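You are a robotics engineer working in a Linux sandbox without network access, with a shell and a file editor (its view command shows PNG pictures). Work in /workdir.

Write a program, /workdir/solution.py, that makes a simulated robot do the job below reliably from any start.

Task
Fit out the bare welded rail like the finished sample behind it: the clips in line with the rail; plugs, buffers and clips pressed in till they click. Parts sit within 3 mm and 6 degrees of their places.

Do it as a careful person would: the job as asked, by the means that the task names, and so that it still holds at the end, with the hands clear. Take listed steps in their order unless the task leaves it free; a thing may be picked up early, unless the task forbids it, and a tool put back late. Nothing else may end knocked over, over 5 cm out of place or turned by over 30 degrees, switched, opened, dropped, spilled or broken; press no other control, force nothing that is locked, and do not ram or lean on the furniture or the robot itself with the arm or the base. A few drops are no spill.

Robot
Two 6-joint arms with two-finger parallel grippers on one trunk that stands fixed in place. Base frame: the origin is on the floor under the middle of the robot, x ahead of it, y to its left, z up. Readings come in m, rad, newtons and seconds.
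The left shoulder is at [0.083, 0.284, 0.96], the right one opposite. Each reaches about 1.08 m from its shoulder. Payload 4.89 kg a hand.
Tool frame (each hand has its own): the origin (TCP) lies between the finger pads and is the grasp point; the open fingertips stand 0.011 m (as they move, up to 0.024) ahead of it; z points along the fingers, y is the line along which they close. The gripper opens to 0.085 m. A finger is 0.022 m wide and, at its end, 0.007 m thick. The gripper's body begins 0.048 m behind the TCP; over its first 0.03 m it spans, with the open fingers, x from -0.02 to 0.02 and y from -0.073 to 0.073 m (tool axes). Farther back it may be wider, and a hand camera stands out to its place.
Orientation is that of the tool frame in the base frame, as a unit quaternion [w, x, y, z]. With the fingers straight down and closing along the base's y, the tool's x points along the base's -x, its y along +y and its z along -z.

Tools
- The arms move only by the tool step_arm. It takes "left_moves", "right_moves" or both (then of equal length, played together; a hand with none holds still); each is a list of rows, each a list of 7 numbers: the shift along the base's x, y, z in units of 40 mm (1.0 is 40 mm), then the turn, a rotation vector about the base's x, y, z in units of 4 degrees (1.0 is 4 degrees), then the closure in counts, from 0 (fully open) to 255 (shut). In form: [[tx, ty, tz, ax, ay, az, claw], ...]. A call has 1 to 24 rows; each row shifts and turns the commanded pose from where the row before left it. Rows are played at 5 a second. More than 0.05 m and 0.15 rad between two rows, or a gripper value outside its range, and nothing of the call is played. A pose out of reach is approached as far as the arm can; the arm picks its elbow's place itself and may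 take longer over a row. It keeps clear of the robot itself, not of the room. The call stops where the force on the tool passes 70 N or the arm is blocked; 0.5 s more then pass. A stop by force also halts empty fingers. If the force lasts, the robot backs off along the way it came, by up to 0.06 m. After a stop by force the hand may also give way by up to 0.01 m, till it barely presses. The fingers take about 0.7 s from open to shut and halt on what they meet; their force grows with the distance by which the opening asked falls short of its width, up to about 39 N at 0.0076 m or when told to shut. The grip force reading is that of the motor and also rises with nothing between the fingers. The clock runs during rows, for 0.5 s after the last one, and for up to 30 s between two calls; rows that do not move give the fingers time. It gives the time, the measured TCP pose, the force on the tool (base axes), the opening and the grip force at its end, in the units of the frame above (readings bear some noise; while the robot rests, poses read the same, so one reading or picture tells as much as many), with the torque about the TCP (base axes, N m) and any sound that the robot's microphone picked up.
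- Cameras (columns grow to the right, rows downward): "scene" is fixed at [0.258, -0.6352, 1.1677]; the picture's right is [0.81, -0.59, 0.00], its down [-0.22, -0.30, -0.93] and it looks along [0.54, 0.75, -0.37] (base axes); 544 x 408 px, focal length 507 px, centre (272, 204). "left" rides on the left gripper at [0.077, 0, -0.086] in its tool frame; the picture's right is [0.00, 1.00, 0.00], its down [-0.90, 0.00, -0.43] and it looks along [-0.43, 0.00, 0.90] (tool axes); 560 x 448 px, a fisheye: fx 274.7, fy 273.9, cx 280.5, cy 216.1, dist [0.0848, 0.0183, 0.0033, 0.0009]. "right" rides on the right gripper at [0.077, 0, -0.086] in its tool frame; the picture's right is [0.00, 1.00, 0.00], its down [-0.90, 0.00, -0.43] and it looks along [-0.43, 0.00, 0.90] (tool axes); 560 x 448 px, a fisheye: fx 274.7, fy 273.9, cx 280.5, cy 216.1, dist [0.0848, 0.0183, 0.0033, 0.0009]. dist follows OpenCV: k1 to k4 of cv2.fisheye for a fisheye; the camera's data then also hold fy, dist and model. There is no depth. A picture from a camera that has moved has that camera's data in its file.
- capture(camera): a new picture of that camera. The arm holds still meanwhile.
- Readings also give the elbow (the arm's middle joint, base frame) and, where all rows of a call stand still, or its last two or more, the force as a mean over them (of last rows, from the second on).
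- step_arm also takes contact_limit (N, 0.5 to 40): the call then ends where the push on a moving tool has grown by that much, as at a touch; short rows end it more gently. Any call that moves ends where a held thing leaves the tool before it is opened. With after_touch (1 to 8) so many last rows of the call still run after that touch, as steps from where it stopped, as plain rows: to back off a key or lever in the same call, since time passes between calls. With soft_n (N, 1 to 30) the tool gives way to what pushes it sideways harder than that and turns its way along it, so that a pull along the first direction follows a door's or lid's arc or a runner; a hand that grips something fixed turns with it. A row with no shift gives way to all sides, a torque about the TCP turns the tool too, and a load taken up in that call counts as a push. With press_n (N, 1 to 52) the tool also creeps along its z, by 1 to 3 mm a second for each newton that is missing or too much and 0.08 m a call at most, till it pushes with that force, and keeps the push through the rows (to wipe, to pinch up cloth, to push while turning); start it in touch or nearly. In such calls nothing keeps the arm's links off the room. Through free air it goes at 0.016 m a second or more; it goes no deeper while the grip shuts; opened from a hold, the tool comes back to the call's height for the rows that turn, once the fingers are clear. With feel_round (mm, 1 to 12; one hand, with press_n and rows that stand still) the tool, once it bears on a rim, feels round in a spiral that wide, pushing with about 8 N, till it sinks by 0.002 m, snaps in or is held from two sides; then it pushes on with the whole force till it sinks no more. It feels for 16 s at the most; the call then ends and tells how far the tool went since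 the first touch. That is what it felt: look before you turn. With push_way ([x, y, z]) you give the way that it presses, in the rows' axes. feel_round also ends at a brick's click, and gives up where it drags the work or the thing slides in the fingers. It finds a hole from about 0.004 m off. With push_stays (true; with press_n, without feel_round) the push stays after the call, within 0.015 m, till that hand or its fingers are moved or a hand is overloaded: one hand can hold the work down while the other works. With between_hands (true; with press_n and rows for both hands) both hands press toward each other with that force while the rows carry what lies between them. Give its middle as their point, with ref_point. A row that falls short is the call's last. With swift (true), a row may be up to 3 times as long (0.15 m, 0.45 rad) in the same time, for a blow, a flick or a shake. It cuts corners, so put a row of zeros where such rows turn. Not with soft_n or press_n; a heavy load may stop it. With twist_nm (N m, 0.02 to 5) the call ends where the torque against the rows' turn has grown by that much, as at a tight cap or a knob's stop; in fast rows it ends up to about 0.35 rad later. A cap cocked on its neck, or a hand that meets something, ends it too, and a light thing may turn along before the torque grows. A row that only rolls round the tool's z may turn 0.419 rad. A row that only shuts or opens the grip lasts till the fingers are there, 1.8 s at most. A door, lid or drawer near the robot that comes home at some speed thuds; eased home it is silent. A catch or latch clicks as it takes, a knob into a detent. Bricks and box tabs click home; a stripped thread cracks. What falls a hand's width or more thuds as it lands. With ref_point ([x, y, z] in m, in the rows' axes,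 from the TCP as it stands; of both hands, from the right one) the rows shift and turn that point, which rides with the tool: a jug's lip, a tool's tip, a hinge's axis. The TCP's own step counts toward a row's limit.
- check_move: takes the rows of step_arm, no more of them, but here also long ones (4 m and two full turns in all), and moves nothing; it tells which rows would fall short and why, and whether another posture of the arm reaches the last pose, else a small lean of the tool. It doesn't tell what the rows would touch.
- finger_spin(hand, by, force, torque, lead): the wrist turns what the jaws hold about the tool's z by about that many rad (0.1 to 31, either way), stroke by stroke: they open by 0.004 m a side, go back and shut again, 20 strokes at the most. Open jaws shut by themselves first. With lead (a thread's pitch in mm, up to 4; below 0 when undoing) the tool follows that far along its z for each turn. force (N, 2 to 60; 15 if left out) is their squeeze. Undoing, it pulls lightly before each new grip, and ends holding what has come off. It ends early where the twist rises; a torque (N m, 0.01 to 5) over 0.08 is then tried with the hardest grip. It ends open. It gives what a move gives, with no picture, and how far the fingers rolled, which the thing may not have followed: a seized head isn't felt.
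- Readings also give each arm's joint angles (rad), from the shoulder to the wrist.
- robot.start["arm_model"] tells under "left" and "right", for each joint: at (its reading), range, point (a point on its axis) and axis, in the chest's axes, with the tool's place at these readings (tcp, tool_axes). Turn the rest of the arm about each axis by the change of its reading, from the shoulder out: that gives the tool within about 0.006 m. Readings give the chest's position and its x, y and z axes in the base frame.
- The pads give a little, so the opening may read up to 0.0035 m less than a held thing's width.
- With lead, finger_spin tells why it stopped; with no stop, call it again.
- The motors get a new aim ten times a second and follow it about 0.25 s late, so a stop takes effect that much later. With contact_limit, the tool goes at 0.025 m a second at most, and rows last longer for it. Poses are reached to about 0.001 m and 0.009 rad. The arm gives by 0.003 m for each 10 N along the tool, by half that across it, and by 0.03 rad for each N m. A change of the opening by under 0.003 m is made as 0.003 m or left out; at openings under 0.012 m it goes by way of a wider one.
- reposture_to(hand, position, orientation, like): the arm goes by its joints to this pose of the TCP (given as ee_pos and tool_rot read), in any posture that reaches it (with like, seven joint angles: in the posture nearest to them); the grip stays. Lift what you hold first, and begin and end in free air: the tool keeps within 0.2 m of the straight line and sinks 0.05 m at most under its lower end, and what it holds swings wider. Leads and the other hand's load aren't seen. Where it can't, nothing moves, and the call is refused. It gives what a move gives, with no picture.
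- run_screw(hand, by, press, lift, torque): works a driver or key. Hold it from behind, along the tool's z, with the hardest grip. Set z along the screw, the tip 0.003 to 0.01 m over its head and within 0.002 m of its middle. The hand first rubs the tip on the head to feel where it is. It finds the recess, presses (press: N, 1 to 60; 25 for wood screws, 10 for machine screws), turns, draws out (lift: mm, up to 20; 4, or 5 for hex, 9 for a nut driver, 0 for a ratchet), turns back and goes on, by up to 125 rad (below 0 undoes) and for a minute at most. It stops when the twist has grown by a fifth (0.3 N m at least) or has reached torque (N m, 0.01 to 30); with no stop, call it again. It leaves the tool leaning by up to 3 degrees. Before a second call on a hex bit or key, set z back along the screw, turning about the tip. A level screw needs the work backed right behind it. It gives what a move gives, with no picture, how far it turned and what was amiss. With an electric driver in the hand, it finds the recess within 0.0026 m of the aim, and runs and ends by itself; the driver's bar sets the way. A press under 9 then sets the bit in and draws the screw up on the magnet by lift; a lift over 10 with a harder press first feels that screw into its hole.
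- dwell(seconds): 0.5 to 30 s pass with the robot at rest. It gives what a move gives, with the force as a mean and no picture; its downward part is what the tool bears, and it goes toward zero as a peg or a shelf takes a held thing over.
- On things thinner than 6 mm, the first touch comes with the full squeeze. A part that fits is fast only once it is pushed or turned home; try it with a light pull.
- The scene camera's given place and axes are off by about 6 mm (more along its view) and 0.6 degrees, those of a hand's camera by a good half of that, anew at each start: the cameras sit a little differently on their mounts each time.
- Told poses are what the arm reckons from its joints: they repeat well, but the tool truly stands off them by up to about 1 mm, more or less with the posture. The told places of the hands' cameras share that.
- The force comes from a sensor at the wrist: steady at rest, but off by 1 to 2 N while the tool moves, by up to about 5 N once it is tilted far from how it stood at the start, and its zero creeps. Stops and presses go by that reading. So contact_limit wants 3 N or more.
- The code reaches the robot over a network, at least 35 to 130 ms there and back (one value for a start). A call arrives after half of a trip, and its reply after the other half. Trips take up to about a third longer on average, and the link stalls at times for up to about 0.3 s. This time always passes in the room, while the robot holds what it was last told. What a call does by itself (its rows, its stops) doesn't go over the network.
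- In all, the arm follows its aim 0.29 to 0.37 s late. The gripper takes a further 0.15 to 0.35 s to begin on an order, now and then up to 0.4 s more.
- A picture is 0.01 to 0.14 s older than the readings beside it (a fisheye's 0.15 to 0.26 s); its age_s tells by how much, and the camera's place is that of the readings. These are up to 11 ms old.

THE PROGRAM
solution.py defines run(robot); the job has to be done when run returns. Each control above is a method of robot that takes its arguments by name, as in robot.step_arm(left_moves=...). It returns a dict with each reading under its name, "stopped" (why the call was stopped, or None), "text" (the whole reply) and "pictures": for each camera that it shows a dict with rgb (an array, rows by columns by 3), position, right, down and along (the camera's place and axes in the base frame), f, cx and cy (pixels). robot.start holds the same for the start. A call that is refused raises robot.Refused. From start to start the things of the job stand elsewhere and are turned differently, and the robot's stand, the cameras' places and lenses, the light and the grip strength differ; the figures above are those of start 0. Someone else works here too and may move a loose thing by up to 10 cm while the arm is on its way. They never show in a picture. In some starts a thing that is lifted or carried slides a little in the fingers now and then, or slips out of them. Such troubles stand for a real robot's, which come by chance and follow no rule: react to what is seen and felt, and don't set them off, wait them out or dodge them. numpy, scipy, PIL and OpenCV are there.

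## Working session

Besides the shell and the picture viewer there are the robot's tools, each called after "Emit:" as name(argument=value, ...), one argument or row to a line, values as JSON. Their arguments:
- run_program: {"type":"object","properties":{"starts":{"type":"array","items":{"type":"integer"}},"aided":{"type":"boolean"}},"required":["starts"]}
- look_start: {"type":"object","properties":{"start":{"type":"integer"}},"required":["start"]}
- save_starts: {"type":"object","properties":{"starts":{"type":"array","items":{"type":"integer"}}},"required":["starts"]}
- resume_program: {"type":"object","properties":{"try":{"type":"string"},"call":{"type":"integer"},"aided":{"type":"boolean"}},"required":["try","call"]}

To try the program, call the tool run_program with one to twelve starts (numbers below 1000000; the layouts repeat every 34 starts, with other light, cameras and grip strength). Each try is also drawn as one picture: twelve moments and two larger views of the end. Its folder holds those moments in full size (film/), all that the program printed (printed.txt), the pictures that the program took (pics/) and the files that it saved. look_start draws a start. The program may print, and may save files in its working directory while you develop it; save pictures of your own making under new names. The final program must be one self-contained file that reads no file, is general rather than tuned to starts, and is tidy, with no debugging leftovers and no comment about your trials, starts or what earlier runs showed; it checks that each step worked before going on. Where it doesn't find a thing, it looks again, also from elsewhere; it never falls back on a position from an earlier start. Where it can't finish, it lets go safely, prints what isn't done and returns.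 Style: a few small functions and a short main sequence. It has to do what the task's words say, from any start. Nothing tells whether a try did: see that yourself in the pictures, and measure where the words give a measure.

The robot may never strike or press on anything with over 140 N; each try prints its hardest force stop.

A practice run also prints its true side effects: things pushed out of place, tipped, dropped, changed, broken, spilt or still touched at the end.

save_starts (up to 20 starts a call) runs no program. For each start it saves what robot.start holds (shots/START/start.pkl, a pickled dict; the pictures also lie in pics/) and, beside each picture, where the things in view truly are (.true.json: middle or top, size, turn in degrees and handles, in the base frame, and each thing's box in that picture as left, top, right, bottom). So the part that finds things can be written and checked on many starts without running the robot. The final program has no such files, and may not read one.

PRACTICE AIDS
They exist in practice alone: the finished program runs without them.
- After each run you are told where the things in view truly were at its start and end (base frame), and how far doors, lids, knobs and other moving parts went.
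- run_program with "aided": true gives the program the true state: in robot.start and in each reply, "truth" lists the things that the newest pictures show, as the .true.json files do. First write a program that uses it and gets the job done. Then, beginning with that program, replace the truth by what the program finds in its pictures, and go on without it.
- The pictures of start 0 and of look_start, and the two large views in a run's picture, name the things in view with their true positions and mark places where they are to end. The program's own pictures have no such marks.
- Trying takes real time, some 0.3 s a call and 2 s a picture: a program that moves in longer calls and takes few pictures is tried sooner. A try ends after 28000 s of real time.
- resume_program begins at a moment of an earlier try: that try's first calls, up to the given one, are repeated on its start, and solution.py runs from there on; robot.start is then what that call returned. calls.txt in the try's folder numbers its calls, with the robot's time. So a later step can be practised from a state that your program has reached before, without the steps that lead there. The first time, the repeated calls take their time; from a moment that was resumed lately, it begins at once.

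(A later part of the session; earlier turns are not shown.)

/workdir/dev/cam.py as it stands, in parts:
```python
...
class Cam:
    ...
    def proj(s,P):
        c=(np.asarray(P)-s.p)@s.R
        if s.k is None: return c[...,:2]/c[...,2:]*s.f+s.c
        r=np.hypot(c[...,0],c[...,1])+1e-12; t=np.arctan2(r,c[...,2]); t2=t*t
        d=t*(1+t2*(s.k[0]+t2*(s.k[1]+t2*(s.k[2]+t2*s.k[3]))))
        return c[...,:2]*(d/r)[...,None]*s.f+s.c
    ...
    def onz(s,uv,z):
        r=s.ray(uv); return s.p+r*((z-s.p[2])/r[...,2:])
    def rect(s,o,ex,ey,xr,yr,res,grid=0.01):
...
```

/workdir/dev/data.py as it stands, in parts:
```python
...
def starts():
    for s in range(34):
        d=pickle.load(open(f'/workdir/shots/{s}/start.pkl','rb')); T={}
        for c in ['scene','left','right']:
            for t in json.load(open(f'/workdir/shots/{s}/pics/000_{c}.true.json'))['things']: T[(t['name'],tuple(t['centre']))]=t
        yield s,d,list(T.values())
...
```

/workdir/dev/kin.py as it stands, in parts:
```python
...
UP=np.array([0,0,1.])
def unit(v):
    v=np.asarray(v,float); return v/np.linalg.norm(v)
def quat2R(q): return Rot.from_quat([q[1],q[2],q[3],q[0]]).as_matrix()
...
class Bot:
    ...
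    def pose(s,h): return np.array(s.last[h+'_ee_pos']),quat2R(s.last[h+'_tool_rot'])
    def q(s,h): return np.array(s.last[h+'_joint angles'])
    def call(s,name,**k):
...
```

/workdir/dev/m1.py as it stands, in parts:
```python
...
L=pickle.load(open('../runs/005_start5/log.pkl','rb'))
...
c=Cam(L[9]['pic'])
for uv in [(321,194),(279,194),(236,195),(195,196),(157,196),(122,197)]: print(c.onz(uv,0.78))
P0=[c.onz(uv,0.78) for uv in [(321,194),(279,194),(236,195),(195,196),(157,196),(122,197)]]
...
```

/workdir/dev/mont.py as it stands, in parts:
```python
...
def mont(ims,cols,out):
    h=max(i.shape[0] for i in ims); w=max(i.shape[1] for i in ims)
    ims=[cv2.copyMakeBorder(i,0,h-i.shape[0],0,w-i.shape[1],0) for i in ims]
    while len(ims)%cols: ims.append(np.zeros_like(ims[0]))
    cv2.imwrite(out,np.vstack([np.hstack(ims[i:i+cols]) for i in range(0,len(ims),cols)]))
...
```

View /workdir/v/a.png

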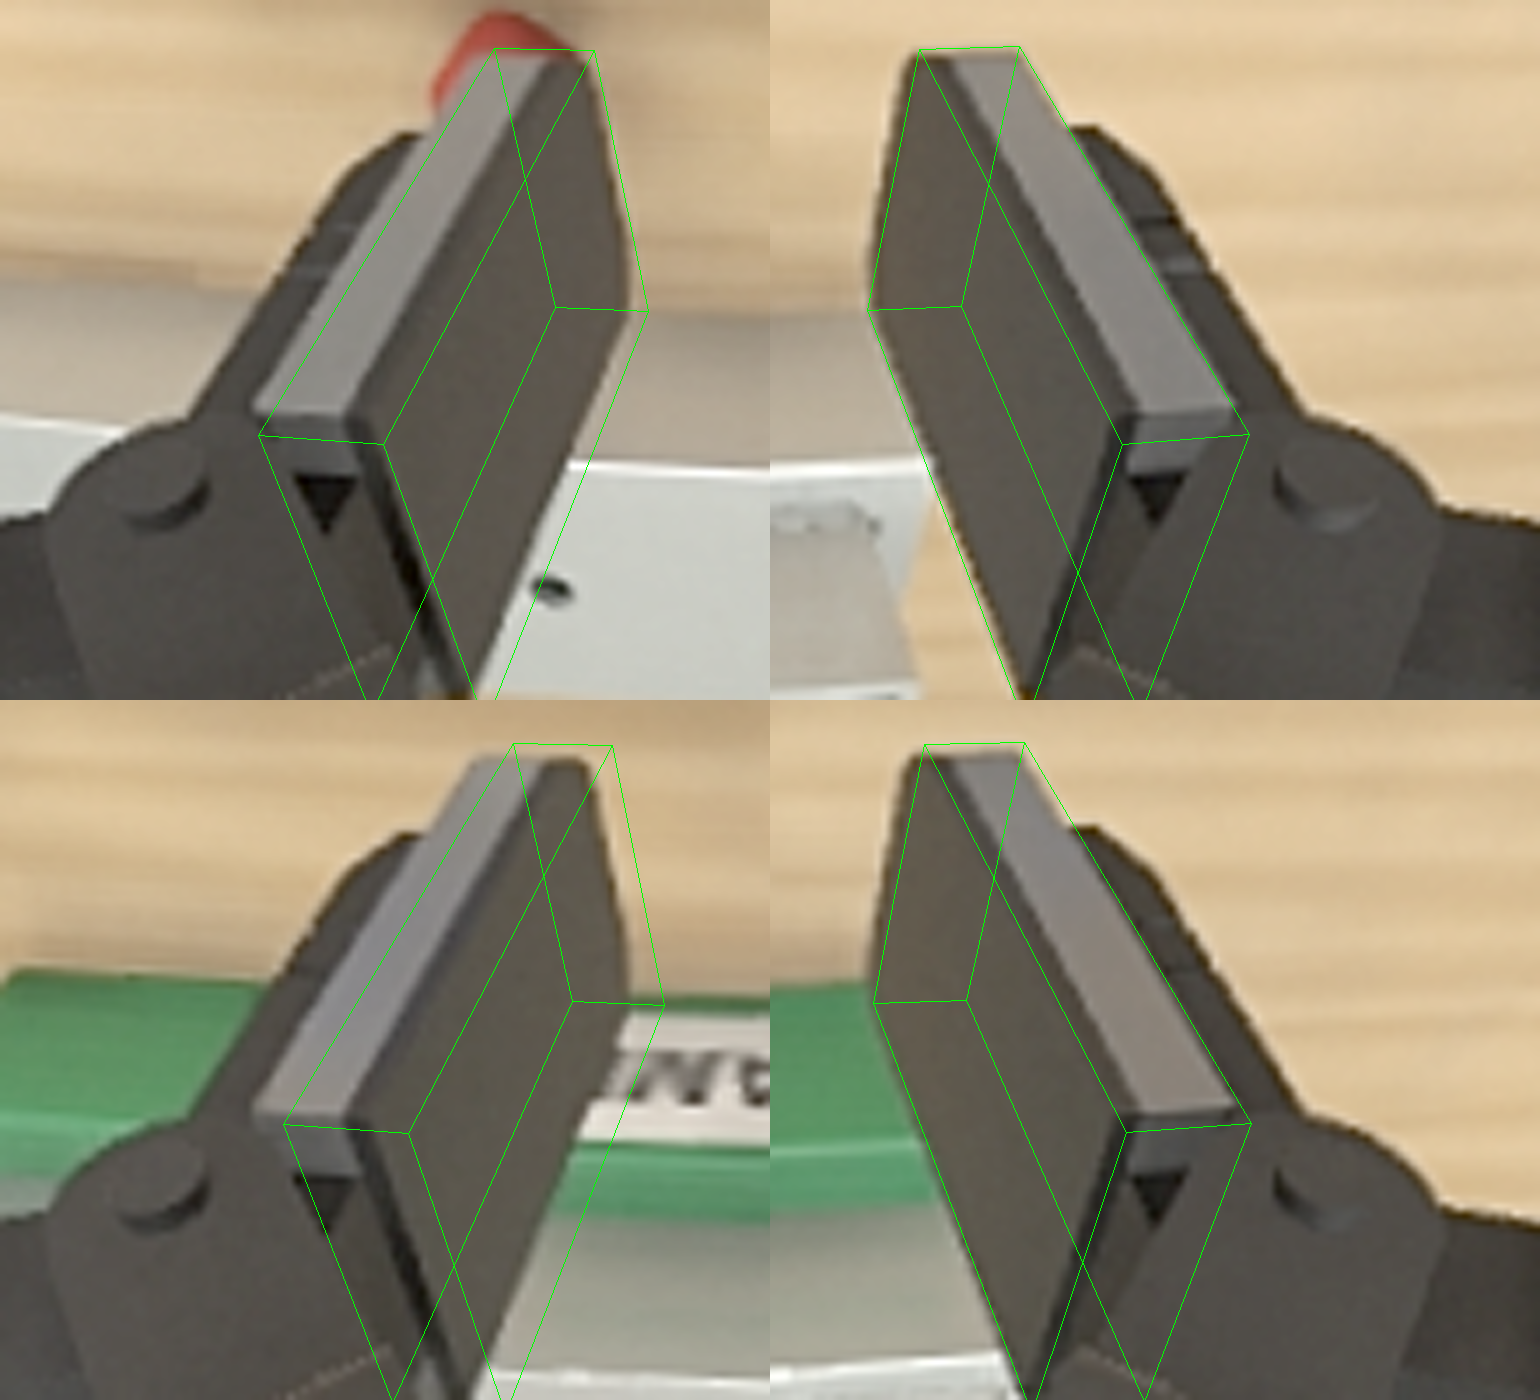

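```bash
cd /workdir/dev; cat > f2.py <<'E'
from cam import *; import data
np.set_printoptions(suppress=True,precision=2,linewidth=150)
def rel(pic,r,h):
    c=Cam(pic); p=np.array(r[h+'_ee_pos']); R=quat2R(r[h+'_tool_rot'])
    return (c.p-p)@R*1000, np.degrees(Rot.from_matrix(R.T@c.R).as_rotvec())
for s,d,T in data.starts():
    if s<3:
        for h in('left','right'): print(s,*rel(d['pictures'][h],d,h),{k:v for k,v in d['pictures'][h].items() if k in('f','fy','cx','cy','dist','age_s')})
print(d['pictures']['left']['position'],d['pictures']['left']['right'],d['left_tool_rot'],d['left_ee_pos'])
for run,s in(('005',5),('008',30)):
  for l in data.log(s,run)[:14]:
    if l['cam']!='scene': print(l['tag'],*rel(l['pic'],l['read'],l['cam']),l['pic'].get('age_s'))
E
python3 f2.py; head -c 1500 ../runs/008_start30/calls.txt; ls ../runs/008_start30 ../runs/008_start30/pics | head -30
```

```text
0 [ 77.9    0.14 -85.9 ] [-19.92 -20.14  88.45] {'f': 274.7, 'cx': 280.5, 'cy': 216.1, 'fy': 273.9, 'dist': array([0.08, 0.02, 0.  , 0.  ]), 'age_s': 0.175}
0 [ 76.53   0.03 -86.05] [-19.99 -20.09  88.44] {'f': 274.7, 'cx': 280.5, 'cy': 216.1, 'fy': 273.9, 'dist': array([0.08, 0.02, 0.  , 0.  ]), 'age_s': 0.178}
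1 [ 75.7    0.65 -85.7 ] [-19.96 -20.11  88.3 ] {'f': 274.7, 'cx': 280.5, 'cy': 216.1, 'fy': 273.9, 'dist': array([0.08, 0.02, 0.  , 0.  ]), 'age_s': 0.207}
1 [ 77.17  -0.5  -86.05] [-19.97 -20.1   88.39] {'f': 274.7, 'cx': 280.5, 'cy': 216.1, 'fy': 273.9, 'dist': array([0.08, 0.02, 0.  , 0.  ]), 'age_s': 0.19}
2 [ 77.38   1.65 -85.75] [-20.08 -19.93  88.33] {'f': 274.7, 'cx': 280.5, 'cy': 216.1, 'fy': 273.9, 'dist': array([0.08, 0.02, 0.  , 0.  ]), 'age_s': 0.237}
2 [ 76.67  -0.23 -86.15] [-19.99 -20.04  88.41] {'f': 274.7, 'cx': 280.5, 'cy': 216.1, 'fy': 273.9, 'dist': array([0.08, 0.02, 0.  , 0.  ]), 'age_s': 0.18}
[0.49 0.22 1.12] [-0.  1.  0.] [0.0, 0.0, 1.0, 0.0] [0.5643, 0.2177, 1.0356]
over [ 78.37  -0.52 -85.15] [-19.91 -20.09  88.31] 0.199
clip [ 78.11  -1.29 -85.69] [-20.07 -19.97  88.36] 0.196
clip [ 77.06  -1.58 -85.57] [-20.07 -20.03  88.39] 0.177
clip [ 78.73   0.58 -85.4 ] [-19.99 -20.03  88.36] 0.204
clipup [ 78.29  -1.06 -85.57] [-19.93 -19.95  88.44] 0.185
clipup [ 78.35   0.92 -85.56] [-20.02 -19.91  88.38] 0.176
buffer [ 78.13  -0.96 -85.75] [-19.92 -19.99  88.41] 0.187
buffer [ 77.36  -1.58 -85.7 ] [-19.95 -19.97  88.28] 0.177
rail [ 78.23  -1.06 -85.45] [-20.01 -19.95  88.41] 0.175
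rail [ 78.67  -1.23 -86.45] [-19.82 -20.07  88.31] 0.185
rail [ 78.59  -1.06 -86.48] [-20.04 -20.06  88.32] 0.192
rail [ 78.53  -0.78 -85.62] [-20.02 -19.98  88.45] 0.192
sample [ 78.55  -0.88 -85.64] [-20.06 -20.06  88.38] 0.176
survey [ 77.27  -1.23 -85.56] [-19.93 -20.27  88.31] 0.242
survey [ 76.71  -0.02 -86.2 ] [-19.95 -20.08  88.31] 0.204
rail [ 76.91  -1.88 -86.  ] [-19.94 -20.17  88.32] 0.243
rail [ 77.13  -1.63 -85.94] [-20.   -20.1   88.29] 0.233
rail [ 76.61  -1.35 -85.54] [-20.05 -20.07  88.37] 0.239
collar bush [ 76.84  -1.44 -85.65] [-19.85 -20.06  88.41] 0.231
collar bush [ 76.57  -0.82 -85.73] [-19.92 -20.13  88.33] 0.234
rubber buffer [ 76.09  -1.47 -85.72] [-19.94 -20.02  88.45] 0.23
cable clip [ 76.95  -1.73 -85.89] [-20.05 -20.03  88.27] 0.236
tube plug [ 76.15  -1.28 -85.81] [-20.12 -20.18  88.32] 0.249
rubber buffer [ 76.08  -1.02 -85.78] [-19.92 -20.11  88.34] 0.255
cable clip [ 76.61  -1.67 -86.2 ] [-20.   -20.09  88.43] 0.261
rail [ 77.17   0.46 -86.06] [-20.03 -20.18  88.35] 0.208
rail [ 77.1    0.21 -85.94] [-19.97 -20.12  88.24] 0.19
1 2.0 s step_arm
2 2.2 s capture
3 4.2 s step_arm
4 4.3 s capture
5 6.6 s step_arm
6 9.0 s step_arm
7 9.1 s capture
8 10.8 s step_arm
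9 10.9 s capture
10 13.0 s step_arm
11 13.2 s capture
12 15.4 s step_arm
13 15.5 s capture
14 17.8 s step_arm
15 17.9 s capture
16 19.5 s step_arm
17 19.6 s capture
18 21.8 s step_arm
19 22.0 s capture
20 24.4 s step_arm
21 24.5 s capture
22 25.9 s step_arm
23 26.1 s capture
24 27.5 s step_arm
25 27.6 s capture
26 30.7 s step_arm
27 35.4 s step_arm
28 35.5 s capture
29 37.1 s step_arm
30 37.3 s capture
31 39.3 s step_arm
32 39.4 s capture
33 42.4 s step_arm
34 42.6 s capture
../runs/008_start30:
calls.txt
film
film.png
log.pkl
pics
printed.txt
solution.py

../runs/008_start30/pics:
000_left.json
000_left.png
000_right.json
000_right.png
000_scene.json
000_scene.png
002_left.json
002_left.png
004_right.json
004_right.png
008_left.json
008_left.png
010_left.json
010_left.png
013_left.json
013_left.png
015_left.json
015_left.png
017_left.json
017_left.png
```

```bash
cd /workdir/dev; cat > f3.py <<'E'
exec(open('m1.py').read().split('def res')[0].replace('print(c.onz(uv,0.78))','pass'))
np.set_printoptions(suppress=True,precision=2,linewidth=150)
M=np.array([.077,0,-.086])
def dd(l):
    h=l['cam']; r=l['read']; p=np.array(r[h+'_ee_pos']); R=quat2R(r[h+'_tool_rot'])
    return np.array(l['pic']['position'])-p-R@M
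for i,l in enumerate(L[:21]):
    if l['cam']!='scene': print(i,l['cam'],l['tag'],dd(l)*1000,l['read'][l['cam']+'_ee_pos'],np.array(l['read'][l['cam']+'_joint angles']))
for k in (-2,-1,-.5,0,.5,1,2):
    def res(x):
        out=[]
        for i,j,uv,d in obs:
            c=Cam(L[i]['pic'],x[:6]); c.p=c.p+k*dd(L[i])
            out+=list(c.proj(x[6+3*j:9+3*j])-uv)
        return np.array(out+list(x[:3]/0.004*.3)+list(x[3:6]/0.006*.3))
    r=least_squares(res,np.r_[np.zeros(6),np.ravel(P0)],loss='soft_l1',f_scale=.5,x_scale=1e-3)
    print(k,r.cost,np.median(abs(r.fun)),r.x[:6]*1000,r.x[6:].reshape(-1,3)[:,2]*1000)
E
python3 f3.py; cat ../runs/008_start30/pics/002_left.json
```

```text
0 left over [-1.37 -0.51 -0.85] [0.7197, 0.1498, 0.9004] [0.2  0.61 0.   1.39 2.   1.57 0.2 ]
1 left clip [-1.1 -1.3 -0.3] [0.7216, 0.1266, 0.7997] [0.23 0.76 0.   1.44 2.19 1.57 0.24]
2 left clip [-1.37 -0.79 -0.43] [0.7218, 0.126, 0.7993] [ 0.23  0.76  0.    1.43  2.19  1.57 -0.78]
3 left clip [-1.17 -1.4  -0.59] [0.7219, 0.1261, 0.8] [0.23 0.76 0.   1.43 2.18 1.57 1.43]
4 left clipup [-1.29 -1.06 -0.44] [0.713, 0.2489, 0.8055] [0.06 0.65 0.   1.61 2.27 1.57 0.06]
5 left clipup [-1.25 -1.05 -0.43] [0.7131, 0.2489, 0.8052] [0.05 0.66 0.   1.6  2.26 1.57 1.35]
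6 left buffer [-1.13 -0.96 -0.25] [0.8065, 0.0365, 0.81] [0.31 1.01 0.   0.91 1.92 1.57 0.32]
7 left buffer [-1.25 -1.03 -0.31] [0.8071, 0.0367, 0.8096] [ 0.31  1.01  0.    0.91  1.93  1.57 -0.34]
8 left rail [-1.23 -1.06 -0.55] [0.8592, 0.12, 0.8801] [0.2  1.   0.   0.75 1.75 1.57 0.21]
9 left rail [-1.67 -1.22  0.45] [0.8602, 0.1199, 0.9498] [0.2  0.98 0.   0.6  1.58 1.57 0.2 ]
10 left rail [-1.65 -1.07 -0.17] [0.8905, 0.1001, 0.9502] [0.24 0.85 0.   0.98 2.22 1.66 0.23]
11 left rail [-1.26 -0.77 -0.95] [0.8896, 0.0993, 0.8402] [0.24 0.96 0.   1.08 2.44 1.67 0.22]
13 left sample [-1.08 -0.88 -1.17] [0.9795, 0.0996, 0.9207] [0.23 1.07 0.   0.75 2.41 1.7  0.19]
14 right plug [0.2 0.1 0.2] [0.7736, -0.1447, 0.8093] [0.19 0.83 0.   1.26 2.09 1.57 0.19]
15 right tall [0.26 0.3  0.09] [0.8805, -0.1144, 0.8999] [0.21 0.94 0.   0.88 2.   1.61 0.21]
16 right gripper [0.27 0.23 0.37] [0.6011, -0.14, 1.1007] [-0.13  0.13  0.    1.87  1.89  0.48 -1.7 ]
18 right gripper [0.08 0.24 0.46] [0.6011, -0.1398, 1.1005] [-0.13  0.13  0.    1.86  1.89  0.48 -1.69]
19 right gripper [0.08 0.24 0.46] [0.6011, -0.1398, 1.1005] [-0.13  0.13  0.    1.86  1.89  0.48 -1.69]
20 left fingers [-0.86 -0.92 -0.49] [0.6205, 0.1199, 0.9999] [ 0.28  0.35  0.    1.52  1.87  1.57 -1.29]
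-2 18.12799112233807 0.24508780283406395 [ 1.77  5.5  -7.18 -5.83  3.33  4.55] [782.6  782.49 781.68 781.63 781.53 782.15 761.54 760.25 760.16]
-1 16.62300175385968 0.2749695700989889 [ 1.64  4.97 -6.29 -7.26  3.98  3.62] [780.96 780.93 780.38 780.25 779.94 779.83 760.24 759.3  758.68]
-0.5 16.8809976853565 0.34194293494688566 [ 1.59  4.69 -5.84 -7.95  4.11  3.28] [780.09 780.12 779.7  779.5  779.1  778.65 759.48 758.75 757.88]
0 17.780685072324236 0.3548279693290226 [ 1.59  4.42 -5.41 -8.56  4.04  3.02] [779.23 779.32 779.   778.8  778.28 777.51 758.62 758.16 757.07]
0.5 19.254208917587086 0.37975226292012243 [ 1.61  4.18 -5.   -9.09  3.77  2.83] [778.39 778.54 778.28 778.16 777.52 776.46 757.66 757.53 756.29]
1 21.222325164549606 0.36309325472022635 [ 1.66  3.95 -4.62 -9.58  3.38  2.68] [777.59 777.78 777.55 777.59 776.79 775.48 756.61 756.85 755.54]
2 26.366428968818184 0.41127281633194457 [  1.75   3.45  -3.86 -10.63   2.47   2.51] [776.07 776.35 776.13 776.48 775.37 773.58 754.29 755.27 754.08]
{"position": [0.5776, 0.2182, 1.0837], "right": [-0.0014, 1.0, -0.0], "down": [0.6987, 0.001, 0.7153], "along": [0.7153, 0.0009, -0.6987], "f": 274.7, "cx": 280.5, "cy": 216.1, "fy": 273.9, "dist": [0.0848, 0.0183, 0.0033, 0.0009], "model": "fisheye", "age_s": 0.242}
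```

```bash
cd /workdir/dev; cat > f4.py <<'E'
from cam import *; from mont import mont; import data
ims=[]
def crop(l,P,r=0.028,n=230):
    c=Cam(l['pic']); z=unit(P-c.p); x=unit(np.cross(z,UP)+1e-3*c.R[:,0]); y=np.cross(z,x)
    return c.rect(P,x,y,(-r,r),(-r,r),2*r/n,0)[:n,:n]
for name in ['cable clip','tube plug','rubber buffer','collar bush']:
    k=0
    for run,s in [('005',5)]+[('008',s) for s in (17,31,14,29,30,8)]:
        best=[]
        for l in data.log(s,run):
            if l['cam']=='scene': continue
            c=Cam(l['pic'])
            for t in l['truth']:
                if t['name']==name:
                    P=np.array(t['centre']); uv=c.proj(P)
                    if 40<uv[0]<520 and 30<uv[1]<240: best.append((np.linalg.norm(P-c.p),len(best),l,P))
        best.sort(key=lambda b:b[0])
        for b in best[:2 if name=='cable clip' else 1]: ims.append(crop(b[2],b[3],.028 if name!='tube plug' else .036))
mont(ims,7,'../v/a.png')
E
python3 f4.py
```

```text
(no output)
```

View /workdir/v/a.png

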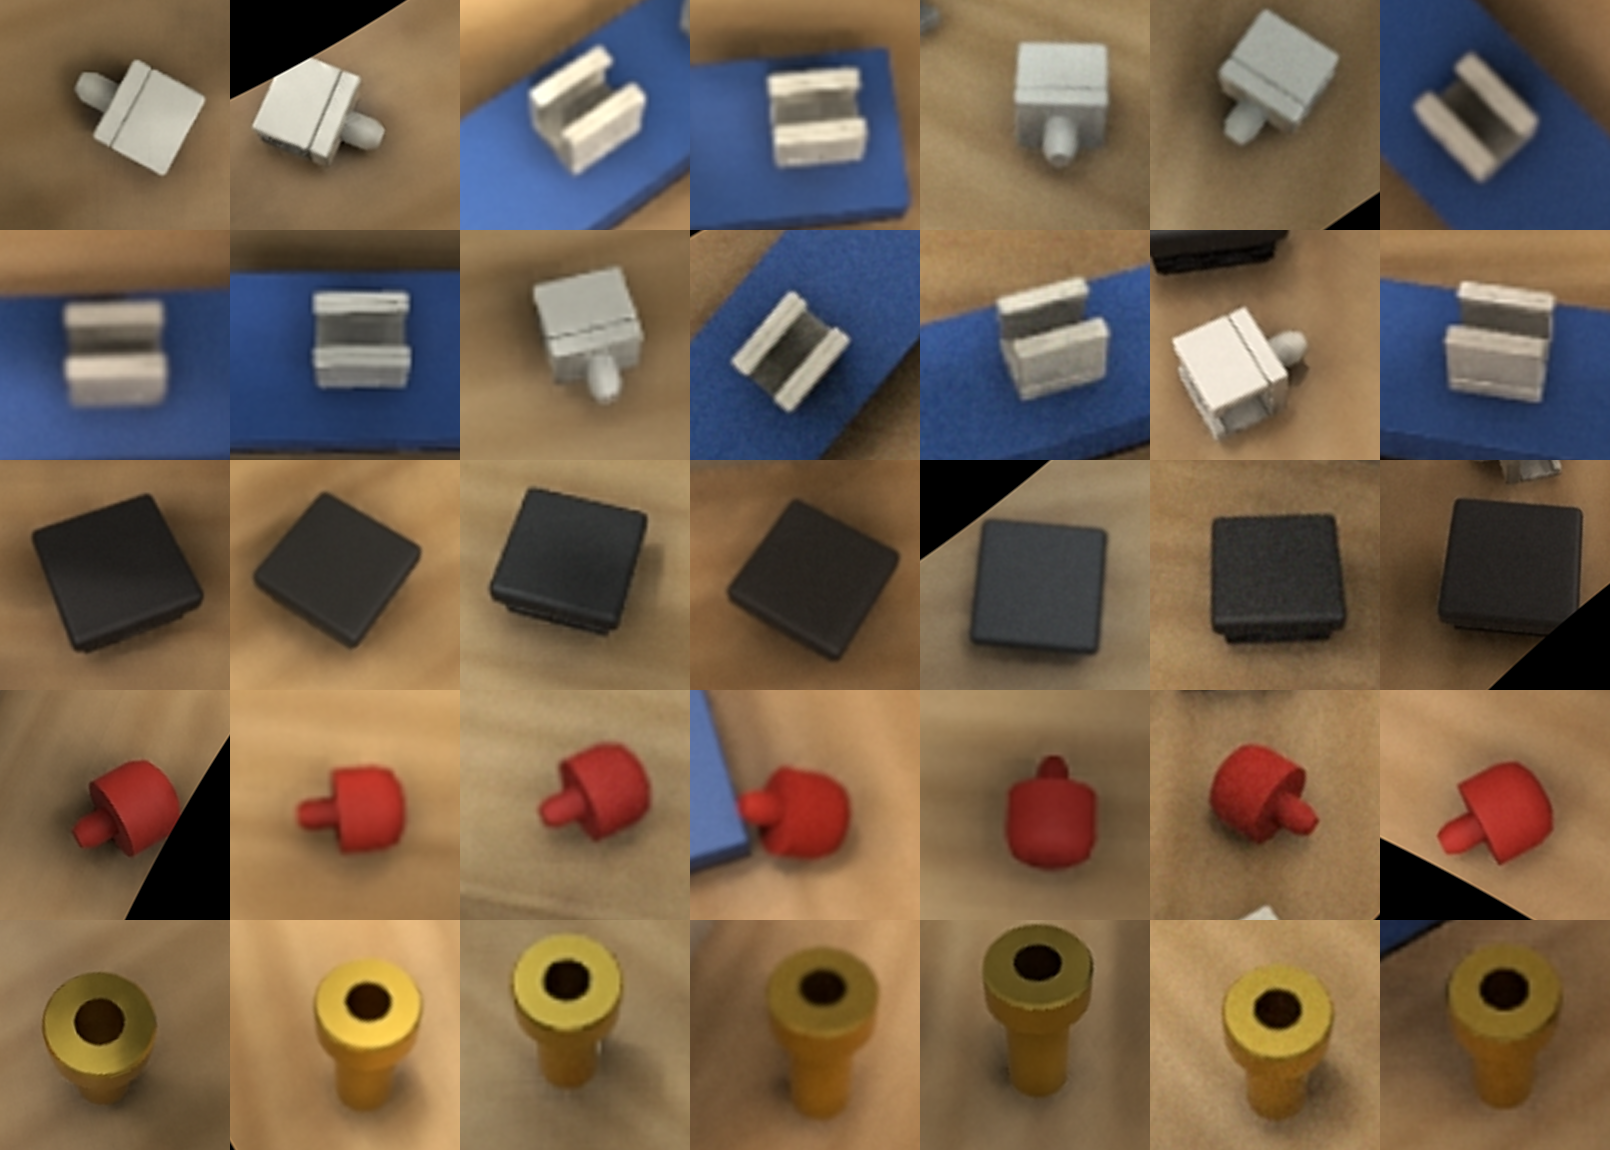

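```bash
cd /workdir/dev; cat > c2.py <<'E'
from cam import *; from mont import mont; import data,sys
def ramp(x,a,b): return np.clip((x-a)/(b-a),0,1)
def colours(rgb):
    l=np.log(cv2.GaussianBlur(rgb.astype(np.float32),(0,0),0.7)+8)
    f=np.dstack([l[...,0]-l[...,1],l[...,2]-l[...,1],l[...,1]])
    woody=(abs(f[...,0]-.22)<.15)&(abs(f[...,1]+.36)<.2)&(f[...,2]>4.2)
    a,b,v=np.moveaxis(f-np.median(f[woody],0),2,0)
    red=ramp(a,.25,.55); gold=ramp(-b,.12,.36)*(1-red)
    blue=ramp(b,.42,.62); green=ramp(-a,.35,.6)*(1-blue)
    neutral=ramp(b-a,.12,.32)*(1-blue)*(1-green)
    dark=np.maximum(ramp(-v,.7,1.1),neutral*ramp(-v,.3,.6))*(1-red)*(1-gold)*(1-blue)*(1-green)
    white=neutral*(1-dark)
    wood=np.clip(1-red-gold-blue-green-dark-white,0,1)
    return dict(red=red,gold=gold,blue=blue,green=green,dark=dark,white=white,wood=wood)
C=dict(red=(0,0,255),gold=(0,220,255),blue=(255,80,0),green=(0,200,0),dark=(120,0,120),white=(255,255,255),wood=(50,60,70))
def show(rgb):
    c=colours(rgb); return np.clip(sum(c[k][...,None]*np.array(C[k]) for k in C),0,255).astype(np.uint8)
if __name__=='__main__':
    ims=[]
    for s in (17,31,14,29,30,8):
        L=data.log(s)
        for i in eval(sys.argv[1]): ims.append(show(L[i]['pic']['rgb'])[:380])
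    mont(ims,3,'../v/a.png')
E
python3 c2.py "(0,2)"
```

```text
(no output)
```

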